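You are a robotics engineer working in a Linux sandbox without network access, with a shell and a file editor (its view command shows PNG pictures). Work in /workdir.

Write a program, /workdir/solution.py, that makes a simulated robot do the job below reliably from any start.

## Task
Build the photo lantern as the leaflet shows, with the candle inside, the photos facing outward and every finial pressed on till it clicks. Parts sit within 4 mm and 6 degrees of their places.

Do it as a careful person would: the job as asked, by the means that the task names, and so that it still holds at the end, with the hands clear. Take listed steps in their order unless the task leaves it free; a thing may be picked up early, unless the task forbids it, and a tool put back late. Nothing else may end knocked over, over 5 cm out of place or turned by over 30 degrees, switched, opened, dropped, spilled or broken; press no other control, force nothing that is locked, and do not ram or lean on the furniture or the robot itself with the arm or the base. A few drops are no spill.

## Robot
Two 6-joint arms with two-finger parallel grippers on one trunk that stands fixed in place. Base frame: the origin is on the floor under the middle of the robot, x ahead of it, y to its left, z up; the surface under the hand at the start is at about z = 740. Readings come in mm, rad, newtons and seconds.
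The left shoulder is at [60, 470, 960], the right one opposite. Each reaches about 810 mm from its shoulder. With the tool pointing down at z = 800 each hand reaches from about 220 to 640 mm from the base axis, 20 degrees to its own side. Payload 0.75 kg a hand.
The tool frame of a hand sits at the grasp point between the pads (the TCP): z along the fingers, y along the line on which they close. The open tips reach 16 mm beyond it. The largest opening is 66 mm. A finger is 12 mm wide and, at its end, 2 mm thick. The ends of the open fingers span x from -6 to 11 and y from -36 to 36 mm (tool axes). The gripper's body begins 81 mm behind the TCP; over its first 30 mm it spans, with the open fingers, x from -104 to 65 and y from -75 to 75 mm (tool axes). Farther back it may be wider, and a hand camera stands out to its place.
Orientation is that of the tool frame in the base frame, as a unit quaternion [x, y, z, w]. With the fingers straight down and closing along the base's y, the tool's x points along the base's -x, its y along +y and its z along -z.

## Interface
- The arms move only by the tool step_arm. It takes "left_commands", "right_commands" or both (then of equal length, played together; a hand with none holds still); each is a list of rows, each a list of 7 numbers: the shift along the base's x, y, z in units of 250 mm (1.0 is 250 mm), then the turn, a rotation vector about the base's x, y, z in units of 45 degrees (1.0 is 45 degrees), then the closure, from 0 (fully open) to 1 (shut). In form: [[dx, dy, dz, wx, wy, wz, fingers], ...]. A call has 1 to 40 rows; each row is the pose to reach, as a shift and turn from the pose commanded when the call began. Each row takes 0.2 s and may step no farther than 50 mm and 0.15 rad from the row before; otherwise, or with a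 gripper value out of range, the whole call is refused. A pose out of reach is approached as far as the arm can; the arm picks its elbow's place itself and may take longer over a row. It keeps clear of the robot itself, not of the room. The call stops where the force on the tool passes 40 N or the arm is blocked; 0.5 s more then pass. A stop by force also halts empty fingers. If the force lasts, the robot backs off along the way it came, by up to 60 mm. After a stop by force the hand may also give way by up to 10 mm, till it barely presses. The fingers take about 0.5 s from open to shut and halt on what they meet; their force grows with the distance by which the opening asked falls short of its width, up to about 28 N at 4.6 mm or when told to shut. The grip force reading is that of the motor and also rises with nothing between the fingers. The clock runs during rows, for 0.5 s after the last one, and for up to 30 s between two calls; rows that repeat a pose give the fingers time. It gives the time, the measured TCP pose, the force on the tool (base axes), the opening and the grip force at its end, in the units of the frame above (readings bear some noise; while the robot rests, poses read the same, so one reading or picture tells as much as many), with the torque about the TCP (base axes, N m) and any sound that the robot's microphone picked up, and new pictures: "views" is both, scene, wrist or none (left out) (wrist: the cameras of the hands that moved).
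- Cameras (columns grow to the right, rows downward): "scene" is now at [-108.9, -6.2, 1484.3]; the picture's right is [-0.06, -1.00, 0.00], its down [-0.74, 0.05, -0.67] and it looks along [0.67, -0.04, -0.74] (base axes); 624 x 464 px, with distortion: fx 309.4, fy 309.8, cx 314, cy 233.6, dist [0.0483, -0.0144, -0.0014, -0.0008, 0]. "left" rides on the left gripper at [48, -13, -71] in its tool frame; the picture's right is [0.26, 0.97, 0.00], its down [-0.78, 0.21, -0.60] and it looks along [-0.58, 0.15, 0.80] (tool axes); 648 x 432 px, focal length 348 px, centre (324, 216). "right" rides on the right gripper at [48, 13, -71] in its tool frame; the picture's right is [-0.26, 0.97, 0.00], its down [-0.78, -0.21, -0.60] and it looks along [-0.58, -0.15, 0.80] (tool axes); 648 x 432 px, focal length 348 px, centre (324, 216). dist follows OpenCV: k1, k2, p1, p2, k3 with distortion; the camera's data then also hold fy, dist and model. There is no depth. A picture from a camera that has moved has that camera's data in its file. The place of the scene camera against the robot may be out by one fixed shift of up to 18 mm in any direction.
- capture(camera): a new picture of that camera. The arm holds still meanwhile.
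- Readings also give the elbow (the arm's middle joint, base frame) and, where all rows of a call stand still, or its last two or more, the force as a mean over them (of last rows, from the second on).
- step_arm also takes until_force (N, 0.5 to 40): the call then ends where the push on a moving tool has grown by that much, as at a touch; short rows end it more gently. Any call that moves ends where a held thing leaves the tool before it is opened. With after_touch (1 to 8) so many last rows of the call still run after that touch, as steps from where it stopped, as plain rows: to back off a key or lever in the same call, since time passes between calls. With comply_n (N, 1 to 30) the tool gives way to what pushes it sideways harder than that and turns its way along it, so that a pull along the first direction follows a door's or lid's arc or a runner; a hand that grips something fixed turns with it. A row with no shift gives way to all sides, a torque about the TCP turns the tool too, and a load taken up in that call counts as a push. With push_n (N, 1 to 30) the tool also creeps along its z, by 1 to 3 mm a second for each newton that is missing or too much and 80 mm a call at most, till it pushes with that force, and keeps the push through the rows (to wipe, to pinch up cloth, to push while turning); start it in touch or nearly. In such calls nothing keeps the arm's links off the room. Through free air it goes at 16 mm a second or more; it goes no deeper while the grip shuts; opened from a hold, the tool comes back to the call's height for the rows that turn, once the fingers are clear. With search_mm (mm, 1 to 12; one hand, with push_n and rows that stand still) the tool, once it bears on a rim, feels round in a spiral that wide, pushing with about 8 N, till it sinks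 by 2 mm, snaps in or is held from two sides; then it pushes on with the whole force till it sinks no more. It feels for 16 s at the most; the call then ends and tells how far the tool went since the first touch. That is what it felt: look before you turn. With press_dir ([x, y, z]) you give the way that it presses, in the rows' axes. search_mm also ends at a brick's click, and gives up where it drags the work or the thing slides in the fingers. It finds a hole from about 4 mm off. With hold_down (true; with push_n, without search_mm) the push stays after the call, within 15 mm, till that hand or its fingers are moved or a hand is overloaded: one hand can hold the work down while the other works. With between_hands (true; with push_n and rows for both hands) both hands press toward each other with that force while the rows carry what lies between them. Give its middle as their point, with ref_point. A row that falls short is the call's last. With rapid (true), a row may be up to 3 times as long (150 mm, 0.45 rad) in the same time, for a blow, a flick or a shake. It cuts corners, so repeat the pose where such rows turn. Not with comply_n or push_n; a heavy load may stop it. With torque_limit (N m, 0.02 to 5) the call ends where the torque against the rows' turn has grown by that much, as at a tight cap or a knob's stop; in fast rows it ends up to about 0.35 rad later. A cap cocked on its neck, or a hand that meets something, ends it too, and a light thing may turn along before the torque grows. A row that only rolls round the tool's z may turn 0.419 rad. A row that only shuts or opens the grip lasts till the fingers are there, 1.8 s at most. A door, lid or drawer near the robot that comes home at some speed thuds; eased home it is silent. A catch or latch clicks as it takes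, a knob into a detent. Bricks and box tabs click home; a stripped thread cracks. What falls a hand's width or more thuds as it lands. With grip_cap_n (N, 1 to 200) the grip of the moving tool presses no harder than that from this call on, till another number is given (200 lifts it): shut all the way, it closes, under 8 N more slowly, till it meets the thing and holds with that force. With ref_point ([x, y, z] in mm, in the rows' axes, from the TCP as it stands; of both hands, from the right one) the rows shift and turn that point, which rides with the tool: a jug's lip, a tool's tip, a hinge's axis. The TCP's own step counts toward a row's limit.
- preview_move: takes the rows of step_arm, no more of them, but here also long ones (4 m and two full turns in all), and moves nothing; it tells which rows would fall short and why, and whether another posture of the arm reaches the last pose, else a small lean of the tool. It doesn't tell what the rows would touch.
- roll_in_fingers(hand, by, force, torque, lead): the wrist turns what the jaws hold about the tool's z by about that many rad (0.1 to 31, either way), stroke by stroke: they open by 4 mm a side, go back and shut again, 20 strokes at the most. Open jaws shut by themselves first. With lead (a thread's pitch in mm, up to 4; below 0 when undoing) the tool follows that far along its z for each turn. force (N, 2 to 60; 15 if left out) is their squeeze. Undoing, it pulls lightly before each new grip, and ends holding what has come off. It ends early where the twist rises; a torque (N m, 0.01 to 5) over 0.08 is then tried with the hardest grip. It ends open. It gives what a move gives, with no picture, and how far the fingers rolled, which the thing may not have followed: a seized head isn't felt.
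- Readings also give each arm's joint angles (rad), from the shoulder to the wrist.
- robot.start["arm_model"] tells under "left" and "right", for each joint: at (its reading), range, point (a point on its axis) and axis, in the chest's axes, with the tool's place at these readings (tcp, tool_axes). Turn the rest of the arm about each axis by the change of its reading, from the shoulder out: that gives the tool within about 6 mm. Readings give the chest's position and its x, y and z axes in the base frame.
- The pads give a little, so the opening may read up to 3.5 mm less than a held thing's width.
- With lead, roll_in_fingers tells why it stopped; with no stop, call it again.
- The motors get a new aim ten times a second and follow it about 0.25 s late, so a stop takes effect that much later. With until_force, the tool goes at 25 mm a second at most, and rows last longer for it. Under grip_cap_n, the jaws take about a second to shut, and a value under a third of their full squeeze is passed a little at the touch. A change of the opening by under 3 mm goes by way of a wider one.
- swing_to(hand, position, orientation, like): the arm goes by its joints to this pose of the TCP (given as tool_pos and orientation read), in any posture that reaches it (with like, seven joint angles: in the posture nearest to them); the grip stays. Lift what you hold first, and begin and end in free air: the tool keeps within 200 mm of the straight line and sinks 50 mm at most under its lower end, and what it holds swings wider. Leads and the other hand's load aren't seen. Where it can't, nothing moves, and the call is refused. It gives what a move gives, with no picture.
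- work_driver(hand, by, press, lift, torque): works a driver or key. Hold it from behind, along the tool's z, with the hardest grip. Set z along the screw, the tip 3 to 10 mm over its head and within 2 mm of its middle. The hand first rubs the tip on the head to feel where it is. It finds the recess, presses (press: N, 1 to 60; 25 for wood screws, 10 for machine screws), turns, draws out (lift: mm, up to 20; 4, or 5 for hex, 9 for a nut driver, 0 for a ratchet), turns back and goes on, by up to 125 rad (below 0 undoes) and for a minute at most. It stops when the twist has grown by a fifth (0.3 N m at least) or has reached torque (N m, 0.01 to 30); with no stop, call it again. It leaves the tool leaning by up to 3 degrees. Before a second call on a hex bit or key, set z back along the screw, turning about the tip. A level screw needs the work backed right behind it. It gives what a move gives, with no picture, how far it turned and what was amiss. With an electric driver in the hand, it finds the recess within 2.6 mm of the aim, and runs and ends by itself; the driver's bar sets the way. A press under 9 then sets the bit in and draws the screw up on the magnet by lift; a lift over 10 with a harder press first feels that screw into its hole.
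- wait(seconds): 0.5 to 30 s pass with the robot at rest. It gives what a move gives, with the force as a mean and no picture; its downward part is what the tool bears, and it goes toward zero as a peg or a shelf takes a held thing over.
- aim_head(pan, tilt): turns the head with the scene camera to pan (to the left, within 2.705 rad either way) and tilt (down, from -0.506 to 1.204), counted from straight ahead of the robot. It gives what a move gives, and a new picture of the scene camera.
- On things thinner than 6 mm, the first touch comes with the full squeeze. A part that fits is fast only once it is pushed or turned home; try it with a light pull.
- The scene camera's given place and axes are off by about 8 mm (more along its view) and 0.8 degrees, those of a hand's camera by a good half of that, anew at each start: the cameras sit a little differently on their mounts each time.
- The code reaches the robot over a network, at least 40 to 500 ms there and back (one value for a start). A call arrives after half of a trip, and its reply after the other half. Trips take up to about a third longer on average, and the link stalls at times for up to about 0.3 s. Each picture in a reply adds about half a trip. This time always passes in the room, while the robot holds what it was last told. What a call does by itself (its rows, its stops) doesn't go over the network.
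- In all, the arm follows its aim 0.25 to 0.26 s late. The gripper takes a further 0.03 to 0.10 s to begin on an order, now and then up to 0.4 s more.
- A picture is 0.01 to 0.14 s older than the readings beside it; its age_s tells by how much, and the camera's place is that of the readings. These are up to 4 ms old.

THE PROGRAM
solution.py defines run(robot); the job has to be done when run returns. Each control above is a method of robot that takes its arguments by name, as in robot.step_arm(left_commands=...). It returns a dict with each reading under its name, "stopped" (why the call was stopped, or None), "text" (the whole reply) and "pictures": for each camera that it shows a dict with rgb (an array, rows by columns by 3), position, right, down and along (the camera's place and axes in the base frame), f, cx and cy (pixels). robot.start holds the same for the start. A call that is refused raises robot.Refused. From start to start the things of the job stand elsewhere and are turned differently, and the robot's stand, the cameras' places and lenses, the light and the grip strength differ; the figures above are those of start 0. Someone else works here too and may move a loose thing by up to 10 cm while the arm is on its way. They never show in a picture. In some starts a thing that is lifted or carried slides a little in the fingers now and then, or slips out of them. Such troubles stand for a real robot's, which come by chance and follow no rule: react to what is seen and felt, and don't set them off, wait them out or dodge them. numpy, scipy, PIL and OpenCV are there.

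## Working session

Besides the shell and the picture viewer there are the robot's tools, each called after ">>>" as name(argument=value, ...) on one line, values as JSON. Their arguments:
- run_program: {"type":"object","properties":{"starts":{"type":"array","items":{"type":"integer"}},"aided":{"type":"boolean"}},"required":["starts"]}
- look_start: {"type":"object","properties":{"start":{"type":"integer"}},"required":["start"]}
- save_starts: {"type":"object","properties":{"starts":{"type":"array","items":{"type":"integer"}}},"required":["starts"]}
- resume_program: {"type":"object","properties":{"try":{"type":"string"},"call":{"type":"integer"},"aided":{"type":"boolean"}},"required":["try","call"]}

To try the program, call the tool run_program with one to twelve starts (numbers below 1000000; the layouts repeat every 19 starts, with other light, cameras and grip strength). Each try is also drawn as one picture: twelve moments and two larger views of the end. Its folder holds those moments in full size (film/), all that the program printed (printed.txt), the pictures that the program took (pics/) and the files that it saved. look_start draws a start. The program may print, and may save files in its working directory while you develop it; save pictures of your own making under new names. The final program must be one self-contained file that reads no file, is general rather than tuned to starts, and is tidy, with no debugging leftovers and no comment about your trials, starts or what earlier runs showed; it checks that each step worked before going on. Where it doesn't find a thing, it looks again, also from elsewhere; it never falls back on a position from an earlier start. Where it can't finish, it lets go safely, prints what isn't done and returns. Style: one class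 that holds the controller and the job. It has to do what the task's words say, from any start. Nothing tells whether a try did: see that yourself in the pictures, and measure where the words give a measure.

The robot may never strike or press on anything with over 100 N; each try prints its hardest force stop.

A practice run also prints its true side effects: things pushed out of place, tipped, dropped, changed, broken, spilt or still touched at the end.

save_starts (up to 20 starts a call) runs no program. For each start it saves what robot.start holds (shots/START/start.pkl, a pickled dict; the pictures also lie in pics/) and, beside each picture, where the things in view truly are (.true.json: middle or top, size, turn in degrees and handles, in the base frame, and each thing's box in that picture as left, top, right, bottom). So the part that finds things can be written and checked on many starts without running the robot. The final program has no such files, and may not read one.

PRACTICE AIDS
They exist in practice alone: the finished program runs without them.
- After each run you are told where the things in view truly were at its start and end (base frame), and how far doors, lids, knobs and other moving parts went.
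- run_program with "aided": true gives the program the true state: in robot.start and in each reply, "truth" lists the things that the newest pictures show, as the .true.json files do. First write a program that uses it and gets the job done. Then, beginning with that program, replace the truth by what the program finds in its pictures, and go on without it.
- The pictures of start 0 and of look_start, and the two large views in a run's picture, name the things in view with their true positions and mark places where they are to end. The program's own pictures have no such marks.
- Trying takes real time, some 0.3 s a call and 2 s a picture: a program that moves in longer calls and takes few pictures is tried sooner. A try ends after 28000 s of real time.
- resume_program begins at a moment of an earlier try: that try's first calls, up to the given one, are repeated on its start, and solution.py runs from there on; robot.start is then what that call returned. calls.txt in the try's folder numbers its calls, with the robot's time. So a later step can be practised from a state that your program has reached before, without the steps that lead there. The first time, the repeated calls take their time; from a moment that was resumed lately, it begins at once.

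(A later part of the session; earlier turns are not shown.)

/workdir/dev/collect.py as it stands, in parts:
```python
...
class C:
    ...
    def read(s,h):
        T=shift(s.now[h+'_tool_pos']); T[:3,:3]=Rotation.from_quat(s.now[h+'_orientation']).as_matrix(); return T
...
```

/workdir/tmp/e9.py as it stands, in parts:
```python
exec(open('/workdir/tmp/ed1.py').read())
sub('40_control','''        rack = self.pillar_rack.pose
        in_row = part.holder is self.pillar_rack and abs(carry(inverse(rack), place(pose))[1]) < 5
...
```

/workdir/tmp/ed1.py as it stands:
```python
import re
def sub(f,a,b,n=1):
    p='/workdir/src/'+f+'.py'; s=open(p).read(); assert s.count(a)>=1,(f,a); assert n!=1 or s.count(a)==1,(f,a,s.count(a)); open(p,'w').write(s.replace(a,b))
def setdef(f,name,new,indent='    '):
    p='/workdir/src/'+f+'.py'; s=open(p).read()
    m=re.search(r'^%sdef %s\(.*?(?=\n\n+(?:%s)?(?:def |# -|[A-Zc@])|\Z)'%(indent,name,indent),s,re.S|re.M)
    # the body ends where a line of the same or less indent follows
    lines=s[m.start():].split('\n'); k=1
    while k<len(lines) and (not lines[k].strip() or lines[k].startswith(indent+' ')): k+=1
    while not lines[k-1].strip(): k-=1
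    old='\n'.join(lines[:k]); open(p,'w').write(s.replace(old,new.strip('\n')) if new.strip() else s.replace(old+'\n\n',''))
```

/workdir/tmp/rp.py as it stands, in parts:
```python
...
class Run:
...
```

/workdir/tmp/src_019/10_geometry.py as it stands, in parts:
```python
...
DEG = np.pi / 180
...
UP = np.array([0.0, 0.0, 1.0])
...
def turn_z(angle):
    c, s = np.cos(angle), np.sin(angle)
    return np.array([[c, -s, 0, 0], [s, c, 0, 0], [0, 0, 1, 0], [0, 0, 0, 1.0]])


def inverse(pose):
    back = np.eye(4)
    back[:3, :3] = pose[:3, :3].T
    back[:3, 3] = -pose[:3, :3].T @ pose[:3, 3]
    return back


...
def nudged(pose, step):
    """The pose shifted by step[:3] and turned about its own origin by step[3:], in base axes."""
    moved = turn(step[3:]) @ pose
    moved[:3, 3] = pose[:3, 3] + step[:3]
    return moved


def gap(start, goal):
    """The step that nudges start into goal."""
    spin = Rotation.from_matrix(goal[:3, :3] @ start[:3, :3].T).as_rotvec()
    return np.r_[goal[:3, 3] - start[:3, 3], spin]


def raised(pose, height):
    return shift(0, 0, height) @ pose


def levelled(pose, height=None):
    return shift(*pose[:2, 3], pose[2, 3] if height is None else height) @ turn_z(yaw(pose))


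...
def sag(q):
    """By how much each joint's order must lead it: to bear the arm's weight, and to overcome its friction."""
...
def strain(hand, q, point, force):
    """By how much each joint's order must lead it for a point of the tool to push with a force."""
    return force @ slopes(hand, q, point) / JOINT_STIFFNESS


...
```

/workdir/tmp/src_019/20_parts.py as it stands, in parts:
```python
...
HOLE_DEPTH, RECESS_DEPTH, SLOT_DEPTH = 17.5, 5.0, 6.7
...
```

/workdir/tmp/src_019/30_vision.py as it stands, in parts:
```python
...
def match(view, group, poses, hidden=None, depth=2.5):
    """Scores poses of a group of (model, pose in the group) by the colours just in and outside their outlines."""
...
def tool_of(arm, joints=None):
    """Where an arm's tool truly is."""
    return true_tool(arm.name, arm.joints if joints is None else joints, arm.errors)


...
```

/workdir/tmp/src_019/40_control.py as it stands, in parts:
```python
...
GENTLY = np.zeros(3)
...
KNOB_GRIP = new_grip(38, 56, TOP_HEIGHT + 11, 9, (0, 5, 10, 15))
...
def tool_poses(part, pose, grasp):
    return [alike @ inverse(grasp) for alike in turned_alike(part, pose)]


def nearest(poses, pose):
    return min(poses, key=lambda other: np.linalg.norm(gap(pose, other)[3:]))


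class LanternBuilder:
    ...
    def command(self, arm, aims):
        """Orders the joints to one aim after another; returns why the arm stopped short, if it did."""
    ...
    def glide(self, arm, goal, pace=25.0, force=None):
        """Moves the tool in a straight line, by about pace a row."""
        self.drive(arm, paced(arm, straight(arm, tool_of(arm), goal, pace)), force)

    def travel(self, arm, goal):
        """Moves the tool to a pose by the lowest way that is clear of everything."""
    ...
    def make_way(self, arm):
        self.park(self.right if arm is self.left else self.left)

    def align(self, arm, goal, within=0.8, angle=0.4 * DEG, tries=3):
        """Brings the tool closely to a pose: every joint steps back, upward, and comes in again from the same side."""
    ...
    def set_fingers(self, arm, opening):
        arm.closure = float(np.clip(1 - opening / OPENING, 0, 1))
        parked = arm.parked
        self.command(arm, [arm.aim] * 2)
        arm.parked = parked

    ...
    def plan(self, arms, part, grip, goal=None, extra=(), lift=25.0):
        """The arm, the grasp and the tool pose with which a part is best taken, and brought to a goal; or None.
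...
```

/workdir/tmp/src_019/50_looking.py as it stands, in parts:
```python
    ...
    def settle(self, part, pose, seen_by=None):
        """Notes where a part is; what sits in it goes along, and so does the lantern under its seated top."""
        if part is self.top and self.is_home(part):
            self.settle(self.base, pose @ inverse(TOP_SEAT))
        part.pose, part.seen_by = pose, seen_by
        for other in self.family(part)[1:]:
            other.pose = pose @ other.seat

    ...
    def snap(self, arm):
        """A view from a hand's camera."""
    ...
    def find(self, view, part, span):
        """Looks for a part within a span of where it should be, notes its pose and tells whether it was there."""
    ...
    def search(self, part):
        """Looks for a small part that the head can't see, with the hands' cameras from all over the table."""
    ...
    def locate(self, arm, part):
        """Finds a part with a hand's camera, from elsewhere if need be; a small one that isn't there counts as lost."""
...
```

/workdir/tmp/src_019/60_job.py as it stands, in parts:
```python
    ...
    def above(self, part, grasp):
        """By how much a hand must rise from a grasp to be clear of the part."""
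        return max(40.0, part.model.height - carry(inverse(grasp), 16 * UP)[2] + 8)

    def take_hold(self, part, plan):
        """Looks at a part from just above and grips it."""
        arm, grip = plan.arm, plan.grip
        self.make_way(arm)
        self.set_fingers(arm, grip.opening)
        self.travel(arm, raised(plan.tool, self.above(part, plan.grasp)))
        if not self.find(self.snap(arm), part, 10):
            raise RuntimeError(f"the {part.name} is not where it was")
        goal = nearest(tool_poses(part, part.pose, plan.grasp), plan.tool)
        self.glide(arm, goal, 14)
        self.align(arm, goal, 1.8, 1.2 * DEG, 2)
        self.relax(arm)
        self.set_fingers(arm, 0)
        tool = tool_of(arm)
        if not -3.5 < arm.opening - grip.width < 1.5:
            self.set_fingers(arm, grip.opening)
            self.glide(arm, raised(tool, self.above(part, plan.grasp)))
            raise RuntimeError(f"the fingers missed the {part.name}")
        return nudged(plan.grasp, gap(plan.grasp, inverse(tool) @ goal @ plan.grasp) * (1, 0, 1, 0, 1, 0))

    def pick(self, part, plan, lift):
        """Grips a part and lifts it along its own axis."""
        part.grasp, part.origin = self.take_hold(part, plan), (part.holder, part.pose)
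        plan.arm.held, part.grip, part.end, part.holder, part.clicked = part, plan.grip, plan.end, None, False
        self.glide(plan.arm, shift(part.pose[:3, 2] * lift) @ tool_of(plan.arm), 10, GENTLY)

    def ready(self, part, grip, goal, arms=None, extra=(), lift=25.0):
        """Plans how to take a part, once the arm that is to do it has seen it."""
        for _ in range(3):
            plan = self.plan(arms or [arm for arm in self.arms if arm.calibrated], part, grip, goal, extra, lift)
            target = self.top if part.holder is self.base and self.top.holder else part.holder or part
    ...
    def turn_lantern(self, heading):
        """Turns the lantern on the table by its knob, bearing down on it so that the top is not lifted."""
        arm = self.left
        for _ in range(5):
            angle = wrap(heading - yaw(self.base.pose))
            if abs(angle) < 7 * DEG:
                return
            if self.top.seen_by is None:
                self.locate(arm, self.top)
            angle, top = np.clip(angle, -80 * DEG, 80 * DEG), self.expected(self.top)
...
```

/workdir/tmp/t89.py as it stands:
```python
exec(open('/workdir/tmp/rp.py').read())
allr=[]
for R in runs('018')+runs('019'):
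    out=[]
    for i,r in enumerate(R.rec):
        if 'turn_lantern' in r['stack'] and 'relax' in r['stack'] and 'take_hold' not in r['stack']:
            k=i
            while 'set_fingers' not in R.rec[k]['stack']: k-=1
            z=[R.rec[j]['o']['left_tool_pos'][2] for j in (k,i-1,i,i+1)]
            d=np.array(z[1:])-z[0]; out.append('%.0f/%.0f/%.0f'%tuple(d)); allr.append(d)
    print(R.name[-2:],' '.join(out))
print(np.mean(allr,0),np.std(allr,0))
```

```bash
cd /workdir && python3 tmp/t89.py; cat tmp/sh.py; cat tmp/t88.py; cat tmp/mock.py | head -80
```

```text
65 -1/-0/0 2/2/2 1/1/1 1/1/1 0/0/-0 1/2/2
66 0/0/0 1/1/1 -0/0/1 -0/-1/-1 -2/-2/-2 -0/-0/-0 -2/-2/-1 0/1/1 -0/-0/-0 0/0/0
67 0/0/0 0/1/4 1/1/4 1/1/1 1/2/2 1/1/1
68 0/1/1 -1/-1/-1 0/0/0 -2/-2/-2 0/0/1 1/1/1 -1/-1/-1 1/0/2 0/1/2 -1/-1/1 -0/-0/-0
69 0/0/2 1/2/2 -0/-0/1 0/0/1 1/1/1 0/2/2 4/4/5 -1/2/3
70 
71 0/0/0 -0/-0/0 1/1/1 1/1/1 0/0/0 0/0/0 0/0/0
72 1/1/1 0/0/0 -2/-2/-3 0/0/0 -1/-1/-0 -0/-0/-0 -2/-2/-2 -0/-0/-0 0/0/0
73 0/0/0 -0/-0/-0 1/1/1 -0/-0/-0 -0/-0/-0 0/0/0 0/0/0
74 0/0/0 1/2/3 1/1/1 1/1/1 0/0/0 0/0/1 -0/-0/-0
75 0/0/1 0/0/0 1/1/1 -0/-0/-0 1/1/1 -0/-0/-0 0/0/1
81 
00 -1/-1/-1 -1/-1/-1 -1/-1/-2 -1/-1/-3 -1/-1/-2 -1/-1/-1
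76 0/0/0 1/1/2 1/1/1 1/2/2 -0/-0/-0 1/1/1 0/0/3
77 0/0/1 1/1/1 1/1/1 -1/-1/-1 0/0/1 1/1/1 -0/-0/-1
78 0/1/1 1/1/1 1/1/1 0/0/0 0/0/0 -1/-1/-1
79 0/0/0 1/1/1 1/1/1 0/0/1 1/1/0 1/1/1 0/0/0
80 0/0/0 1/1/1 0/0/0 0/0/1 -0/-0/-0 1/0/1
82 0/0/0 0/0/1 1/1/1 -0/0/1 2/2/4 -0/1/4
83 -0/-0/-0 0/-0/-0 1/2/2 -0/2/4 0/0/0 1/2/2 -1/-0/-0
84 0/0/1 1/1/1 0/0/1 1/2/2 0/0/0 0/0/0
88 -0/-0/-0 1/6/9 1/1/1 1/1/4 -1/-1/-1 -0/-0/-0 -0/-0/-0 0/1/3 -1/-0/0 0/1/1
89 0/0/1 0/0/1 1/1/1 0/0/0 -0/-0/0 -0/-0/-0
90 -0/-0/0 1/1/1 -1/-1/-1 1/1/1 0/0/0 0/0/0 -0/-0/-0
[0.2  0.35 0.64] [0.81 0.95 1.41]
import sys,re
# sh.py RUN_startNN first_call last_call [regex to drop]
run,a,b=sys.argv[1],int(sys.argv[2]),int(sys.argv[3]); drop=sys.argv[4] if len(sys.argv)>4 else 'fit pale|align|set_fingers|plan |take_hold|find . base 6 -> True'
for l in open(f'/workdir/runs/{run}/trace.txt'):
    m=re.match(r'\[(\d+)/',l)
    if m and a<=int(m[1])<=b and not re.search(drop,l):
        l=re.sub(r'(land|descend) (left|right) \[[^]]*\] (\[[^]]*\] [\d.]+|[\d.]+)',r'\1',l); l=re.sub(r' F \[.*','',l); l=re.sub(r'(\d\.\d)\d{3,}',r'\1',l); l=re.sub(r' +',' ',l)
        print(l.rstrip()[:170])
exec(open('/workdir/tmp/rp.py').read())
R=Run(sys.argv[1]); h=sys.argv[4]
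for i in range(int(sys.argv[2]),int(sys.argv[3])):
    r=R.rec[i]; o=r['o']
    if h+'_tool_pos' in o:
        t=o.get('truth') or []; top=[e for e in t if e['name']=='lantern top']
        print(i+1,r['name'],list(r['k'])[0],[x for x in r['stack'] if x not in('_drive','drive','command','f')][-2:],o[h+'_tool_pos'],'tilt %.1f'%(180-lean(reading(o,h))/DEG),o[h+'_contact_force'],o[h+'_opening'],o.get('heard',''))
import sys,pickle,os,copy
os.chdir('/tmp'); src=open('/workdir/solution.py').read(); exec(compile(src,'/workdir/solution.py','exec'))
class Mock:
    class Refused(Exception): pass
    def __init__(s,n):
        s.start=pickle.load(open(f'/workdir/shots/{n}/start.pkl','rb')); s.o=dict(s.start); s.b=None; s.rows=0
        s.cmd={}
    def aim_head(s,**k): return dict(s.o)
    def capture(s,camera): return dict(s.start)
    def step_arm(s,**k):
        for arm in s.b.arms:
            rows=k.get(arm.name+'_commands')
            if not rows: continue
            rows=np.array(rows); st=np.diff(np.r_[np.zeros((1,6)),rows[:,:6]*np.repeat([250,45*DEG],3)],axis=0); s.rows+=len(rows)+2.5
            T0=forward(arm.name,arm.aim); P=[T0]+[nudged(T0,r[:6]*np.repeat([250,45*DEG],3)) for r in rows]
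            g=np.array([gap(a,b) for a,b in zip(P,P[1:])])
            if np.linalg.norm(g[:,:3],axis=1).max()>50 or np.linalg.norm(g[:,3:],axis=1).max()>.15: print('ROW TOO LONG',_g(g[np.linalg.norm(g[:,:3],axis=1).argmax()]),[f.name for f in traceback.extract_stack()[-12:] if f.name!='g'])
            for T in P:
                a=backward(arm.name,T); w,f=sag(arm.joints); e=a-w-arm.joints; q=arm.joints+np.sign(e)*np.maximum(np.abs(e)-f,0)
                for _ in range(2): w,f=sag(q); e=a-w-arm.joints; q=arm.joints+np.sign(e)*np.maximum(np.abs(e)-f,0)
                arm.joints=q
            if q[2]<.4 or q[4]<.15: print('LIMIT',q,[f.name for f in traceback.extract_stack()[-12:] if f.name!='g'])
            T=shift(-arm.skew)@forward(arm.name,q); s.o[arm.name+'_tool_pos']=place(T); s.o[arm.name+'_orientation']=Rotation.from_matrix(T[:3,:3]).as_quat()
            s.o[arm.name+'_opening']=max(66*(1-rows[-1,6]),s.w if rows[-1,6]==1 else 0)
        h=[a.held for a in s.b.arms if a.held in s.b.finials and a.held.goal is not None and a.held.pose[2,3]<872 and abs(a.held.pose[2,3]-869)<3 and apart(place(a.held.pose),place(s.b.base.pose@a.held.goal))<3 and not a.held.clicked]
        s.o.pop('heard',0); s.o.update({'heard':'snap'} if h else {}); s.o['clock']=s.rows*.2
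        return dict(s.o)
L=LanternBuilder
def snap(self,arm): return SimpleNamespace(hand=arm.name)
def find(self,view,part,span): self.settle(part,self.expected(part),view.hand); return True
def sight(self,arm,plate): self.sightings.append(SimpleNamespace(hand=arm.name,joints=arm.joints)); plate.seen_by=arm.name
_th=L.take_hold
def take_hold(self,part,plan): M.w=plan.grip.width; return _th(self,part,plan)
def search(self,part):
    if part.pose is None: print('SEARCH',part.name); self.settle(part,shift(place((self.pillar_rack if part is self.candle else self.slide_rack).pose)+(105,0 if part is self.candle else 60*int(part.name[-1])-330,0)))
_sv=L.survey
def survey(self):
    if self.mat is None:
        _sv(self); import json
        T=json.load(open(f'/workdir/shots/{n}/pics/000_scene.true.json'))['things']
        if self.slide_rack.pose is None: self.settle(self.slide_rack,shift(*np.mean([t['centre'] for t in T if 'slide' in t['name']],0)[:2],740)@turn_z(-np.pi/2))
        o=(np.array([t['centre'] for t in T if 'base' in t['name']][0])-place(self.base.pose))*(1,1,0); self.mat+=o
        for p in self.parts:
            if p.pose is not None and not p.holder: self.settle(p,shift(o)@p.pose)
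        _log('mat near edge',self.mat[:,0].min(),[round(inside(self.mat,(400,50)))])
L.snap,L.find,L.sight,L.take_hold,L.search,L.survey=snap,find,sight,take_hold,search,survey; L.see_held=L.see_foot=lambda *a:True; L.make_sure=lambda *a:None; L.watch=lambda *a:None; L.inspect=lambda *a:0; L.check_slide=lambda *a:0; _f0=fit
def fit(view,*a,**k): return SimpleNamespace(share=0) if view is None else _f0(view,*a,**k)
for n in map(int,sys.argv[1:]):
    M=Mock(n); _D.f=open(f'/workdir/tmp/mock{n}.txt','w'); _D.calls=0; t0=time.time(); b=M.b=_D.b=L(_R(M))
    try: b.build(); print(n,'ok',end=' ')
    except Exception: print(n,traceback.format_exc(limit=-2))
    print('calls',_D.calls,'sim %.0f s'%(M.rows*.2),'cpu %.0f'%(time.time()-t0),place(b.base.pose),[round(apart(shoulder(h),place(b.base.pose))) for h in SIDE],flush=True)
    if os.environ.get('WHY'):
        arm=b.right; seat=min(SLIDE_SEATS,key=lambda s:abs(wrap(yaw(b.base.pose@s)-np.pi-bearing('right',place(b.base.pose))-.12)))
        for part in [p for p in b.slides if p.holder is b.slide_rack]:
            print(part.name,part.model.colour,place(part.pose))
            for tilt in sorted(SLIDE_GRIP.tilts):
                g=grasp_of(SLIDE_GRIP,tilt); out=[]
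                for pose,m,l in ((b.expected(part),3,25),(b.expected(b.base)@seat,1,SLIDE_BODY+12))[:2 if part is b.slides[1] else 1]:
                    T=pose@inverse(g); q=joints_for(arm,T); out+=[q,reachable(arm,q),'q3up %.2f'%joints_for(arm,raised(T,l))[2],'room %.1f'%headroom(b.ground(m,[part]),carry(T,b.body(arm,22)))]
                print('  ',tilt,*out)
    if os.environ.get('WHYF'):
        for p in b.finials: print(p.name,place(p.pose),p.holder is not None)
        for arm in b.arms:
          for k,seat in enumerate(FINIAL_SEATS):
            pose=b.expected(b.base)@seat; ef=b.judge(arm,30,b.finials,(),(1,8),35)
            print(arm.name,k,'D %.0f'%apart(shoulder(arm.name),place(pose)),'dir %.0f'%(wrap(yaw(b.base.pose)+k*SIXTH-bearing(arm.name,place(pose)))/DEG),any(p.seat is seat for p in b.finials),np.array([b.easiest(ef,b.finials[0],pose,grasp_of(FINIAL_GRIP,t))[0] for t in sorted(FINIAL_GRIP.tilts)]))
    if os.environ.get('WHYP'):
        for p in b.parts:
            if not p.holder and p.pose is not None: print(p.name,place(p.pose),'yaw %.0f'%(yaw(p.pose)/DEG))
        p=[f for f in b.finials if not f.holder and f.pose is not None]; p=max(p,key=lambda p:p.pose[1,3]); print(p.name)
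        arm=b.right
        for t in sorted(FINIAL_GRIP.tilts):
            g=grasp_of(FINIAL_GRIP,t); o=[]
            for T in tool_poses(p,b.expected(p),g)[::2]:
                q=joints_for(arm,T); o.append('%s%.0f'%('' if reachable(arm,q) else 'r',headroom(b.ground(3,[p]),carry(T,b.body(arm,30)))))
            print(t,o)
        for t in (42,45,48,50,53,56,60):
            T=min(tool_poses(p,b.expected(p),grasp_of(FINIAL_GRIP,t)),key=lambda T:abs(joints_for(arm,T)[3])+abs(joints_for(arm,T)[5])); W=carry(T,b.body(arm,30))
            print(t,(joints_for(arm,T)*100).round(),(joints_for(arm,raised(T,25))*100).round(),headroom(b.ground(3,[p]),W),b.body(arm,30)[W[:,2].argmin()])
```

```bash
cd /workdir && grep -n "set_finial\|put_aside\|pick \|TROUBLE\|plan .*finial" runs/019_start83/trace.txt | tail -60 | cut -c1-200; for r in runs/018_* runs/019_*; do echo -n "$r: "; grep -B3 "^.* pick finial" $r/trace.txt | grep "plan" | tail -100 | sed -E "s/.*\('(l|r)[a-z]*', np.float64\(([0-9.]+)\), 'tilt ([0-9]+)'.*/\1\2@\3/" | tr '\n' ' ' | cut -c1-220; echo; done
```

```text
1436:[803/156] plan . finial 3 . [417.3  82.7 870.5] -> ('right', np.float64(6.82), 'tilt 42', array([-0.3,  0.7,  1.9,  0.4,  1.3, -2.8]), array([ 0.8,  0.9,  0.9,  0.7,  1. , -1.2]))
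1437:[803/156] plan . finial 5 . [417.3  82.7 870.5] -> ('right', np.float64(6.73), 'tilt 42', array([-0.1,  1.1,  1. , -0.4,  1.8,  2.6]), array([ 0.8,  0.9,  0.9,  0.7,  1. , -1.2]))
1438:[803/156] plan . finial 1 . [449.6   7.3 870.5] -> ('right', np.float64(3.52), 'tilt 28', array([-0.1,  0.6,  1.8, -0.2,  1.2,  2.9]), array([ 0.8,  0.7,  1.1,  0.4,  1. , -0.8]))
1439:[803/156] plan . finial 2 . [449.6   7.3 870.5] -> ('right', np.float64(3.5), 'tilt 28', array([ 0.7,  0.7,  1.6, -0.2,  1.3,  2.9]), array([ 0.8,  0.7,  1.1,  0.4,  1. , -0.8]))
1440:[803/156] plan . finial 3 . [449.6   7.3 870.5] -> ('right', np.float64(3.54), 'tilt 28', array([ 0.1,  0.5,  2. , -0.2,  1.1,  2.9]), array([ 0.8,  0.7,  1.1,  0.4,  1. , -0.8]))
1441:[803/156] plan . finial 5 . [449.6   7.3 870.5] -> ('right', np.float64(3.31), 'tilt 20', array([-0.2,  0.5,  2. , -0. ,  0.3,  0.1]), array([ 0.8,  0.8,  0.9,  0.2,  1.2, -0.7]))
1442:[803/156] plan . finial 5 . [449.6   7.3 870.5] . 35 -> ('right', np.float64(3.31), 'tilt 20', array([-0.2,  0.5,  2. , -0. ,  0.3,  0.1]), array([ 0.8,  0.8,  0.9,  0.2,  1.2, -0.7]))
1448:[807/157] plan . finial 5 . [449.6   7.3 870.5] . 35 -> ('right', np.float64(2.75), 'tilt 20', array([-0.3,  0.5,  1.9, -0. ,  0.3,  0. ]), array([ 0.8,  0.8,  0.9,  0.2,  1.2, -0.7]))
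1449:[807/157] pick finial 5 . 35
1503:[831/162] STEP set_finial clock 2029.5 real 1915
1504:[831/162] set_finial
1505:[831/162] plan . finial 1 . [417.8  82.8 870.5] -> ('right', np.float64(6.82), 'tilt 46', array([-0.1,  0.8,  1.5, -0.2,  1.6,  2.9]), array([ 0.8,  0.9,  1. ,  0.8,  0.9, -1.3]))
1506:[831/162] plan . finial 2 . [417.8  82.8 870.5] -> ('right', np.float64(6.8), 'tilt 46', array([ 0.7,  0.9,  1.3, -0.2,  1.7,  2.9]), array([ 0.8,  0.9,  1. ,  0.8,  0.9, -1.3]))
1507:[831/162] plan . finial 3 . [417.8  82.8 870.5] -> ('right', np.float64(7.19), 'tilt 46', array([ 0.4,  0.6,  2.1, -0.6,  1.2,  2.7]), array([ 0.8,  0.9,  1. ,  0.8,  0.9, -1.3]))
1508:[831/162] plan . finial 1 . [319.4 -48.4 870.5] -> ('right', np.float64(3.36), 'tilt 20', array([-0.2,  0.6,  1.9, -0.1,  1. ,  2.8]), array([ 0.9,  0.5,  1.4,  0.4,  1.2, -1.5]))
1509:[831/162] plan . finial 2 . [319.4 -48.4 870.5] -> ('right', np.float64(3.34), 'tilt 20', array([ 0.7,  0.6,  1.7, -0.1,  1.1,  2.9]), array([ 0.9,  0.5,  1.4,  0.4,  1.2, -1.5]))
1510:[831/162] plan . finial 3 . [319.4 -48.4 870.5] -> ('right', np.float64(3.38), 'tilt 20', array([ 0.1,  0.5,  2.1, -0.2,  0.9,  2.8]), array([ 0.9,  0.5,  1.4,  0.4,  1.2, -1.5]))
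1511:[831/162] plan . finial 2 . [319.4 -48.4 870.5] . 35 -> ('right', np.float64(3.34), 'tilt 20', array([ 0.7,  0.6,  1.7, -0.1,  1.1,  2.9]), array([ 0.9,  0.5,  1.4,  0.4,  1.2, -1.5]))
1517:[834/163] plan . finial 2 . [319.4 -48.4 870.5] . 35 -> ('right', np.float64(2.84), 'tilt 20', array([ 0.7,  0.6,  1.7, -0.1,  1.1,  2.8]), array([ 0.9,  0.5,  1.4,  0.4,  1.2, -1.5]))
1518:[834/163] pick finial 2 . 35
1555:[857/167] STEP set_finial clock 2095.6 real 1973
1556:[857/167] set_finial
1557:[857/167] plan . finial 1 . [419.1  83.4 870.5] -> None
1558:[857/167] plan . finial 3 . [419.1  83.4 870.5] -> None
1559:[857/167] plan . finial 1 . [288.1  28.4 870.5] -> ('right', np.float64(2.5), 'tilt 20', array([-0.2,  0.6,  1.9, -0.1,  1. ,  2.8]), array([ 1.1,  0.5,  1.4,  0. ,  0.9, -0.1]))
1560:[857/167] plan . finial 3 . [288.1  28.4 870.5] -> ('right', np.float64(2.52), 'tilt 20', array([ 0.1,  0.5,  2.1, -0.2,  0.9,  2.8]), array([ 1.1,  0.5,  1.4,  0. ,  0.9, -0.1]))
1561:[857/167] plan . finial 1 . [288.1  28.4 870.5] . 35 -> ('right', np.float64(2.5), 'tilt 20', array([-0.2,  0.6,  1.9, -0.1,  1. ,  2.8]), array([ 1.1,  0.5,  1.4,  0. ,  0.9, -0.1]))
1567:[861/168] plan . finial 1 . [288.1  28.4 870.5] . 35 -> ('right', np.float64(2.0), 'tilt 20', array([-0.2,  0.6,  1.9, -0.1,  1.1,  2.8]), array([ 1.1,  0.5,  1.4,  0. ,  0.9, -0.1]))
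1568:[861/168] pick finial 1 . 35
1606:[884/172] STEP set_finial clock 2159.2 real 2035
1607:[884/172] set_finial
1608:[884/172] plan . finial 3 . [418.6  84.1 870.5] -> ('right', np.float64(10.15), 'tilt 46', array([-0.3,  0.7,  1.8,  0.4,  1.4, -2.9]), array([ 0.8,  1.1,  0.6,  0.8,  1.3, -1.4]))
1609:[884/172] put_aside finial 3 . . .
1610:[884/172] plan . finial 3 . . . 25.0 -> ('right', np.float64(1.66), 'tilt 20', array([ 0.1,  0.5,  2.1, -0.2,  0.9,  2.8]), False)
1616:[887/173] plan . finial 3 . . . 25.0 -> ('right', np.float64(1.16), 'tilt 20', array([ 0.1,  0.5,  2.1, -0.2,  0.9,  2.8]), False)
1617:[887/173] plan . finial 3 . [ 470. -560.  740.] . -> ('right', np.float64(2.05), 'tilt 0', array([-0. ,  0.3,  2.3,  0. ,  0.5, -0. ]), array([-0.2,  0.6,  1.8,  0. ,  0.8,  0. ]))
1618:[887/173] pick finial 3 . 30
1634:[899/174] STEP set_finial clock 2191.2 real 2062
1635:[899/174] set_finial
1636:[899/174] plan . finial 3 . [418.6  84.1 870.5] -> ('right', np.float64(9.52), 'tilt 46', array([-0.1,  1.1,  0.9, -0.3,  1.9,  2.8]), array([ 0.8,  1.1,  0.6,  0.8,  1.3, -1.4]))
1637:[899/174] plan . finial 3 . [418.6  84.1 870.5] . 35 -> ('right', np.float64(9.52), 'tilt 46', array([-0.1,  1.1,  0.9, -0.3,  1.9,  2.8]), array([ 0.8,  1.1,  0.6,  0.8,  1.3, -1.4]))
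1638:[899/174] pick finial 3 . 35
1649:[910/175] TROUBLE RuntimeError('the fingers missed the finial 3') ['set_finial', 'fetch', 'pick', 'take_hold']
1654:[914/176] STEP set_finial clock 2228.7 real 2086
1655:[914/176] set_finial
1656:[914/176] plan . finial 3 . [418.6  84.1 870.5] -> ('right', np.float64(10.12), 'tilt 46', array([-0.3,  0.8,  1.7,  0.4,  1.4, -2.9]), array([ 0.8,  1.1,  0.6,  0.8,  1.3, -1.4]))
1657:[914/176] plan . finial 3 . [418.6  84.1 870.5] . 35 -> ('right', np.float64(10.12), 'tilt 46', array([-0.3,  0.8,  1.7,  0.4,  1.4, -2.9]), array([ 0.8,  1.1,  0.6,  0.8,  1.3, -1.4]))
1670:[919/178] TROUBLE RuntimeError('the finial 3 is not where it was') ['set_finial', 'fetch', 'ready', 'locate']
1675:[922/179] STEP set_finial clock 2246.6 real 2098
1676:[922/179] set_finial
1702:[958/192] TROUBLE RuntimeError('the finial 3 is nowhere to be seen') ['set_finial', 'search']
1707:[961/193] STEP set_finial clock 2347.5 real 2158
1708:[961/193] set_finial
1734:[997/206] TROUBLE RuntimeError('the finial 3 is nowhere to be seen') ['set_finial', 'search']
1739:[1000/207] STEP set_finial clock 2448.2 real 2218
1740:[1000/207] set_finial
1766:[1036/220] TROUBLE RuntimeError('the finial 3 is nowhere to be seen') ['set_finial', 'search']
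1771:[1039/221] STEP set_finial clock 2549.3 real 2280
1772:[1039/221] set_finial
1798:[1075/234] TROUBLE RuntimeError('the finial 3 is nowhere to be seen') ['set_finial', 'search']
runs/018_start65: r0.51@20 r1.32@10 r1.85@10 r1.95@10 r1.38@10 r3.48@28 r2.61@20 r2.66@10 r1.65@10 r2.89@28 r4.08@28 r7.23@42 r7.23@42 

runs/018_start66: r0.27@20 r1.63@20 r4.9@35 r4.77@35 r4.3@35 r2.34@20 r2.78@28 r2.4@20 r1.93@20 r1.11@20 r2.16@20 r5.75@46 r5.75@46 

runs/018_start67: r0.94@20 r2.36@28 r2.29@20 r2.05@20 r1.82@20 r1.18@20 r2.16@0 r7.58@42 r7.58@42 

runs/018_start68: r0.5@20 r1.64@20 r5.93@28 r5.94@28 r5.39@35 r1.05@20 r4.82@28 r2.47@20 r1.98@20 r2.66@20 

runs/018_start69: l1.94@20 

runs/018_start70: 
runs/018_start71: l1.09@20 l1.99@20 l1.62@20 l1.38@20 l2.91@28 r3.27@28 r1.97@20 r2.35@20 

runs/018_start72: l0.03@20 l0.98@20 l4.34@35 r8.43@50 l2.06@20 l3.32@35 r1.64@10 r2.8@20 r2.58@20 r5.0@52 r7.0@52 r2.34@10 r2.34@10 

runs/018_start73: r0.61@20 r1.73@20 r2.54@20 r3.49@35 r3.29@20 r2.95@28 r2.11@20 r2.61@20 r1.79@35 r3.02@35 r7.36@46 r6.84@46 r6.84@46 r1.14@20 r2.02@0 r5.82@42 r5.82@42 

runs/018_start74: l0.14@20 l1.37@20 r9.2@46 r9.29@46 l1.97@20 r2.79@20 r1.98@20 r2.15@20 r2.95@20 r1.6@20 

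runs/018_start75: r0.15@20 r1.2@20 l1.83@20 l1.75@20 r1.98@20 r1.17@20 l3.66@20 r1.17@20 l2.5@20 r4.52@28 

runs/018_start81: l0.35@20 l1.41@20 

runs/019_start100: l0.35@20 l1.41@20 [618/126] plan . finial 5 . [448.1 160.  870.5] -> None [618/126] plan . finial 6 . [448.1 160.  870.5] -> None l1.94@20 r2.45@28 r2.27@20 r4.91@42 r2.84@20 r0.82@20 r1.5@10 r6.2@46 r6.2@46 

runs/019_start76: r3.71@28 r2.41@20 r2.11@20 r2.4@0 r1.99@20 r1.18@20 r2.27@20 r5.76@35 r5.76@35 

runs/019_start77: l0.08@20 l1.21@20 r0.59@20 r1.65@20 r7.04@35 r7.37@42 l1.2@20 l2.69@10 r2.21@20 r2.81@20 r2.21@20 r2.5@20 r2.4@10 r2.05@20 

runs/019_start78: r0.37@20 r1.9@10 l0.03@20 l1.15@20 l2.08@20 r9.23@46 l2.08@20 l1.88@20 r2.47@20 r2.04@20 r2.89@20 r2.25@20 

runs/019_start79: l1.3@10 r0.99@20 r2.74@20 r2.86@20 r2.8@20 r1.65@20 

runs/019_start80: l0.13@20 l1.28@20 r7.29@35 r7.36@35 l2.24@20 r3.4@20 r1.64@20 r2.38@20 r2.29@20 r2.34@20 

runs/019_start82: r0.12@20 r1.88@20 r0.38@20 r1.4@20 r4.3@35 r4.32@35 r3.66@35 r1.21@20 r2.14@20 r3.29@20 r3.32@20 r2.8@20 r1.62@20 r1.08@20 r6.72@46 l7.88@50 

runs/019_start83: l0.12@20 l1.24@20 r0.11@20 r1.22@20 r1.14@20 r3.21@28 r3.71@28 r3.21@28 r2.75@20 r2.84@20 r2.0@20 r1.16@20 r2.05@0 r9.52@46 r9.52@46 

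runs/019_start84: l0.33@20 l1.36@20 r0.58@20 r1.68@20 [705/135] plan . finial 5 . [406.3  90.7 870.5] -> None [705/135] plan . finial 6 . [406.3  90.7 870.5] -> None l2.11@20 r4.66@28 r4.3@28 r3.62@28 r1.96@20 r2.66@20 r2.65@10 r2.29@20 

runs/019_start88: l1.87@20 r3.66@28 r2.04@20 r2.57@20 r2.13@20 r1.48@10 

runs/019_start89: l2.14@20 r4.05@35 r2.2@28 r3.31@28 r1.38@20 r2.81@20 r5.15@35 

runs/019_start90: l1.12@20 l2.04@20 l1.62@20 [730/136] plan . finial 5 . [414.2 158.2 870.5] -> None l4.6@35 l1.86@20 l2.88@28 r3.03@28 r1.8@20 r2.95@20 
```

```bash
cd /workdir && cat > tmp/st3.py <<'E'
import glob,re,collections,numpy as np
S=collections.defaultdict(list)
for f in sorted(glob.glob('runs/01[89]_*/trace.txt')):
    L=open(f).read().split('\n'); ctx=''; step=''
    for i,l in enumerate(L):
        m=re.match(r'\[\d+/\d+\] (\w+)',l)
        if not m: continue
        if m[1]=='STEP': step=l.split()[2]
        if m[1] in('take_hold','locate','turn_lantern','take_post','pick','let_go'): ctx=m[1]
        if m[1]=='find' and ' top ' in l:
            s=re.search(r'share ([\d.]+) n (\d+)',L[i-1]); span=l.split()[4]
            S[(step,ctx,span)].append((float(s[1]),int(s[2]),'True' in l,f[5:16]))
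for k,v in sorted(S.items()):
    a=np.array([x[0] for x in v]); print(k,len(v),'pct',np.percentile(a,[0,5,25,50]).round(2),'fails',[(x[0],x[1],x[3][-2:]) for x in v if not x[2]][:12])
E
python3 tmp/st3.py
```

```text
('fasten_finial', 'let_go', '6') 73 pct [0.53 0.62 0.77 0.88] fails [(0.71, 15, '68'), (0.71, 15, '68'), (0.62, 20, '74'), (0.54, 22, '74'), (0.62, 25, '10'), (0.61, 19, '10'), (0.58, 15, '10'), (0.82, 18, '77'), (0.84, 16, '77'), (0.53, 17, '78'), (0.63, 19, '78')]
('set_finial', 'let_go', '6') 125 pct [0.47 0.59 0.76 0.86] fails [(0.54, 19, '65'), (0.73, 11, '65'), (0.57, 8, '66'), (0.47, 7, '67'), (0.64, 14, '68'), (0.71, 17, '68'), (0.71, 15, '73'), (0.69, 11, '73'), (0.61, 23, '74'), (0.63, 19, '75'), (0.57, 20, '75'), (0.71, 10, '10')]
('set_finial', 'take_hold', '30') 42 pct [0.43 0.6  0.93 0.98] fails [(0.95, 19, '65'), (0.67, 16, '66'), (0.93, 13, '66'), (1.0, 18, '67'), (0.78, 18, '68'), (1.0, 17, '68'), (1.0, 15, '69'), (0.94, 17, '69'), (0.93, 14, '69'), (1.0, 11, '69'), (0.94, 16, '69'), (0.94, 15, '69')]
('set_finial', 'take_hold', '6') 294 pct [0.4  0.65 0.86 0.92] fails [(0.95, 18, '65'), (0.59, 22, '65'), (0.9, 19, '65'), (0.58, 15, '65'), (0.67, 16, '66'), (0.93, 13, '66'), (0.76, 19, '66'), (0.71, 15, '66'), (0.68, 15, '67'), (1.0, 18, '67'), (0.63, 22, '67'), (0.6, 21, '68')]
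('set_slide', 'locate', '36') 1 pct [0.94 0.94 0.94 0.94] fails []
('set_slide', 'take_hold', '10') 134 pct [0.84 0.88 0.93 0.96] fails []
('set_slide', 'take_hold', '12') 134 pct [0.73 0.8  0.88 0.93] fails []
('set_slide', 'take_post', '6') 280 pct [0.86 0.9  0.94 0.97] fails []
('set_top', 'locate', '36') 2 pct [1. 1. 1. 1.] fails []
('set_top', 'take_hold', '10') 22 pct [0.99 0.99 0.99 1.  ] fails []
('turn_back', 'locate', '36') 3 pct [0.87 0.87 0.88 0.88] fails []
('turn_back', 'take_hold', '10') 28 pct [0.56 0.56 0.79 0.86] fails [(0.56, 35, '88'), (0.56, 35, '88'), (0.57, 36, '88')]
('turn_back', 'take_hold', '12') 25 pct [0.67 0.69 0.8  0.85] fails []
```

```bash
cd /workdir && cat > tmp/e10.py <<'E'
exec(open('/workdir/tmp/ed1.py').read())
setdef('40_control','relax','''
    def relax(self, arm, force=GENTLY):
        """Lets the joints stand without pressing on anything, or with no more than a force."""
        arm.way = np.zeros(6)
        self.command(arm, [arm.joints + sag(arm.joints)[0] + strain(arm.name, arm.joints, 12 * UP, force)] * 2)
''')
sub('60_job','''            self.relax(arm)
            self.settle(self.top, levelled(tool_of(arm) @ inverse(start) @ top) @ turn_z(-slack))
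            self.set_fingers(arm, KNOB_GRIP.opening)
''','''            self.relax(arm, -2 * UP)
            self.settle(self.top, levelled(tool_of(arm) @ inverse(start) @ top) @ turn_z(-slack))
            self.set_fingers(arm, KNOB_GRIP.opening)
            if tool_of(arm)[2, 3] > start[2, 3] + SLOT_DEPTH:
                for slide in filter(self.is_home, self.slides):
                    slide.seat = slide.goal.copy()
''')
sub('60_job','''        """Turns the lantern on the table by its knob, bearing down on it so that the top is not lifted."""''',
'''        """Turns the lantern on the table by its knob, bearing down on it; a lifted top would unseat the slides."""''')
setdef('60_job','take_hold','''
    def take_hold(self, part, plan):
        """Looks at a part from just above, and at a finial also from between the fingers, and grips it."""
        arm, grip, lift = plan.arm, plan.grip, self.above(part, plan.grasp)

        def goal():
            return nearest(tool_poses(part, part.pose, plan.grasp), plan.tool)

        self.make_way(arm)
        self.set_fingers(arm, grip.opening)
        self.travel(arm, raised(plan.tool, lift))
        if not self.find(self.snap(arm), part, 10):
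            if part is not self.top:
                raise RuntimeError(f"the {part.name} is not where it was")
            self.locate(arm, part)
            self.set_fingers(arm, grip.opening)
            self.travel(arm, raised(goal(), lift))
        self.glide(arm, goal(), 14)
        if part in self.finials and part.holder is None:
            self.find(self.snap(arm), part, 8)
        self.align(arm, goal(), 1.8, 1.2 * DEG)
        self.relax(arm)
        self.set_fingers(arm, 0)
        tool = tool_of(arm)
        if not -3.5 < arm.opening - grip.width < 1.5:
            self.set_fingers(arm, grip.opening)
            self.glide(arm, raised(tool, lift))
            raise RuntimeError(f"the fingers missed the {part.name}")
        return nudged(plan.grasp, gap(plan.grasp, inverse(tool) @ goal() @ plan.grasp) * (1, 0, 1, 0, 1, 0))
''')
E
python3 tmp/e10.py; python3 tmp/sh.py 019_start83 899 922 'xxxx' | cut -c1-150
```

```text
[899/174] glide right [ 475.5 -561.6 800.4] 14 -> [-0.4 0.3 1.3 -0.1 -0.5 0. ]
[899/174] STEP set_finial clock 2191.2 real 2062
[899/174] set_finial
[899/174] plan . finial 3 . [418.6 84.1 870.5] -> ('right', np.float64(9.52), 'tilt 46', array([-0.1, 1.1, 0.9, -0.3, 1.9, 2.8]), array([ 0.8, 1.1, 0.
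[899/174] plan . finial 3 . [418.6 84.1 870.5] . 35 -> ('right', np.float64(9.52), 'tilt 46', array([-0.1, 1.1, 0.9, -0.3, 1.9, 2.8]), array([ 0.8, 1.
[899/174] pick finial 3 . 35
[899/174] take_hold finial 3 .
[900/174] set_fingers right 30 -> 29.6
[902/174] travel right [ 479. -559.5 800.7] -> [-2.3 2.2 -3.4 0.1 -0.8 -0. ]
[903/175] fit gold share 0.84 n 42 [ 0.6 -0.1 0.4 -0. -0. 0. ] at [ 474.4 -561.5 740.4]
[903/175] find . finial 3 10 -> True
[904/175] glide right [ 481.6 -559.6 761.1] 14 -> [-2.4 0.9 -3.4 0.3 -0.5 0.3]
[906/175] align right [ 481.6 -559.6 761.1] 1.8 0.0 2 -> [-3.9 0.4 -2.3 0.2 0.6 -0.1]
[908/175] set_fingers right 0 -> 0.0
[909/175] set_fingers right 30 -> 29.8
[910/175] glide right [ 486.1 -560. 803.4] -> [-2.3 0. -0.8 -0.2 0.6 -0.3]
[910/175] TROUBLE RuntimeError('the fingers missed the finial 3') ['set_finial', 'fetch', 'pick', 'take_hold']
[910/175] STEP recover clock 2217.5 real 2079
[910/175] recover
[913/175] travel right [ 300. -470. 1080.] -> [-0.8 -0.1 -0.5 -0.2 -0.1 0.3]
[914/176] survey -> [('base', 'pale', [369.0, 19.0]), ('top', 'pale', [369.0, 19.0]), ('candle', 'white', [369.0, 19.0]), ('leaflet', 'white', [703.0,
[914/176] STEP set_finial clock 2228.7 real 2086
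[914/176] set_finial
[914/176] plan . finial 3 . [418.6 84.1 870.5] -> ('right', np.float64(10.12), 'tilt 46', array([-0.3, 0.8, 1.7, 0.4, 1.4, -2.9]), array([ 0.8, 1.1, 0
[914/176] plan . finial 3 . [418.6 84.1 870.5] . 35 -> ('right', np.float64(10.12), 'tilt 46', array([-0.3, 0.8, 1.7, 0.4, 1.4, -2.9]), array([ 0.8, 1
[914/176] locate right finial 3
[915/176] set_fingers right 66.0 -> 65.9
[916/176] travel right [ 342. -479.6 835.9] -> [-0.9 0.4 -0.6 -0.1 -0.1 0.1]
[917/177] fit gold share 0.40 n 18 [-0.7 0.5 0.3 -0. 0. 0. ] at [ 372.7 -490.5 740.3]
[917/177] find . finial 3 36 -> False
[917/177] fit gold share 0.40 n 18 [-0.7 0.5 0.3 -0. 0. 0. ] at [ 372.7 -490.5 740.3]
[917/177] find . finial 3 110 -> False
[918/177] travel right [ 347.4 -469.6 835.9] -> [ 0.8 -0.2 0.4 -0.4 -0. 0. ]
[919/178] fit gold share 0.24 n 11 [ 0.7 -1.3 -0.2 0. -0. 0. ] at [ 372. -494.3 739.8]
[919/178] find . finial 3 36 -> False
[919/178] fit gold share 0.24 n 11 [ 0.7 -1.3 -0.2 0. -0. 0. ] at [ 372. -494.3 739.8]
[919/178] find . finial 3 110 -> False
[919/178] TROUBLE RuntimeError('the finial 3 is not where it was') ['set_finial', 'fetch', 'ready', 'locate']
[919/178] STEP recover clock 2240.5 real 2094
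[919/178] recover
[921/178] travel right [ 300. -470. 1080.] -> [0.8 0.3 0.6 0.2 0. 0. ]
[922/179] survey -> [('base', 'pale', [369.0, 19.0]), ('top', 'pale', [369.0, 19.0]), ('candle', 'white', [369.0, 19.0]), ('leaflet', 'white', [703.0,
[922/179] STEP set_finial clock 2246.6 real 2098
[922/179] set_finial
```

```bash
cd /workdir && cat > tmp/al.py <<'E'
import glob,re,numpy as np
rows=[]
for f in sorted(glob.glob('runs/01[89]_*/trace.txt')):
    L=open(f).read().split('\n'); part=None; tilt=None
    for i,l in enumerate(L):
        m=re.search(r"plan .*'tilt (\d+)', array\(\[([^]]*)\]",l)
        if m: tilt=int(m[1]); q=[float(x) for x in m[2].split(',')]
        m=re.match(r'\[(\d+)/\d+\] take_hold (\w+)',l)
        if m: part=m[2]; c0=None
        m=re.match(r'\[(\d+)/\d+\] glide',l)
        if m: c0=int(m[1])
        m=re.match(r'\[(\d+)/\d+\] align \w+ \[[^]]*\] 1.8 [\d.]+ 2 -> \[([^]]*)\]',l)
        if m and part:
            e=np.array(m[2].split(),float); rows.append((part,np.linalg.norm(e[:3]),int(m[1])-c0,tilt,q,f[5:16],m[1],e[:3])); part=None
for p in ('pillar','candle','top','slide','finial'):
    a=np.array([r[1] for r in rows if r[0]==p]); print(p,len(a),np.percentile(a,[50,90,97,100]).round(1),np.bincount([r[2] for r in rows if r[0]==p]))
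for r in sorted(rows,key=lambda r:-r[1])[:14]: print(r)
E
python3 tmp/al.py; cat > tmp/q.py <<'E'
exec(open('/workdir/tmp/rp.py').read())
R=Run('019_start83')
for i in range(901,908):
    r=R.rec[i]; o=r['o']
    if 'right_tool_pos' in o: print(i+1,r['stack'][-4:],o['right_tool_pos'],np.array(o['right_joint angles']).tolist(),(r['aim'][1]*1000).round())
E
python3 tmp/q.py
```

```text
pillar 139 [1.2 2.  3.4 6. ] [74 21 44]
candle 32 [1.2 1.7 2.  2.7] [26  3  3]
top 181 [1.2 1.7 1.8 4.1] [134  33  14]
slide 196 [1.1 1.7 1.8 2.7] [140  46  10]
finial 170 [1.2 1.6 1.8 4.5] [122  31  17]
('pillar', np.float64(5.977457653551383), 2, 14, [-0.7, 1.0, 0.7, -0.0, 1.1, 0.1], '019_start79', '229', array([ 2.4, -0.9,  5.4]))
('pillar', np.float64(5.525395913416522), 2, 10, [-0.3, 0.9, 0.9, -0.2, 1.2, 0.6], '018_start66', '204', array([ 3.2, -0.2,  4.5]))
('pillar', np.float64(4.9254441424099005), 2, 10, [-0.6, 1.0, 0.6, -0.0, 1.3, -0.1], '018_start68', '248', array([ 0.1,  1.1, -4.8]))
('finial', np.float64(4.545327270945404), 2, 46, [-0.1, 1.1, 0.9, -0.3, 1.9, 2.8], '019_start83', '906', array([-3.9,  0.4, -2.3]))
('top', np.float64(4.090232267243512), 2, 18, [0.1, 0.2, 2.1, 0.4, 0.9, -1.6], '019_start88', '636', array([ 0.2, -1.5,  3.8]))
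('pillar', np.float64(3.484250278036869), 2, 10, [-0.6, 0.9, 0.9, -0.0, 1.1, 0.1], '019_start83', '242', array([-0.5,  1. , -3.3]))
('pillar', np.float64(3.4583232931581165), 2, 18, [-0.5, 1.0, 0.8, -0.0, 1.1, -0.1], '018_start66', '252', array([-1.4,  1. , -3. ]))
('pillar', np.float64(2.947880594596735), 2, 18, [-0.1, 0.8, 1.1, -0.2, 1.0, 1.0], '019_start89', '92', array([ 0.7, -1.2,  2.6]))
('pillar', np.float64(2.85657137141714), 2, 10, [-0.4, 0.9, 1.0, 0.1, 1.2, 0.1], '018_start65', '259', array([-0.4,  2.8, -0.4]))
('pillar', np.float64(2.8530685235374214), 2, 14, [-0.3, 0.9, 1.0, -0.1, 1.1, 0.7], '018_start70', '142', array([-0.7,  1.8, -2.1]))
('slide', np.float64(2.723967694375247), 2, 20, [1.1, 0.6, 1.3, 0.1, 0.9, -0.0], '018_start65', '496', array([0.9, 0.6, 2.5]))
('candle', np.float64(2.692582403567252), 2, 45, [0.7, 1.2, 0.7, -0.2, 0.5, 0.3], '018_start69', '251', array([0.6, 0.8, 2.5]))
('top', np.float64(2.541653005427767), 2, 18, [0.4, 0.6, 1.4, 0.4, 1.1, -1.3], '018_start65', '360', array([-1.4,  0.3, -2.1]))
('pillar', np.float64(2.5317977802344327), 2, 10, [-0.4, 0.9, 1.0, -0.1, 1.1, 0.5], '018_start69', '173', array([-0.4,  2. , -1.5]))
902 ['travel', '_drive', 'drive', 'command'] [475.3, -564.9, 809.4] [-0.112, 1.045, 0.0, 0.93, -0.264, 1.976, 2.777] [-184.  640. 1467.  -82. 1318.  982.]
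904 ['glide', '_drive', 'drive', 'command'] [478.0, -563.8, 769.9] [-0.11, 1.134, 0.0, 0.885, -0.257, 1.929, 2.8] [-105. 1032.  935. -262. 1964. 2786.]
905 ['align', '_drive', 'drive', 'command'] [481.0, -564.2, 771.7] [-0.112, 1.121, 0.0, 0.894, -0.25, 1.908, 2.801] [-103. 1124.  897. -253. 1922. 2805.]
906 ['align', '_drive', 'drive', 'command'] [479.4, -563.4, 768.7] [-0.108, 1.124, 0.0, 0.902, -0.255, 1.902, 2.8] [-105. 1115.  885. -252. 1916. 2795.]
907 ['pick', 'take_hold', 'relax', 'command'] [479.8, -563.3, 768.4] [-0.108, 1.124, 0.0, 0.902, -0.255, 1.901, 2.798] [-103. 1117.  886. -256. 1913. 2795.]
908 ['pick', 'take_hold', 'set_fingers', 'command'] [480.0, -563.4, 768.7] [-0.108, 1.124, 0.0, 0.901, -0.255, 1.901, 2.798] [-107. 1104.  884. -256. 1916. 2800.]
```

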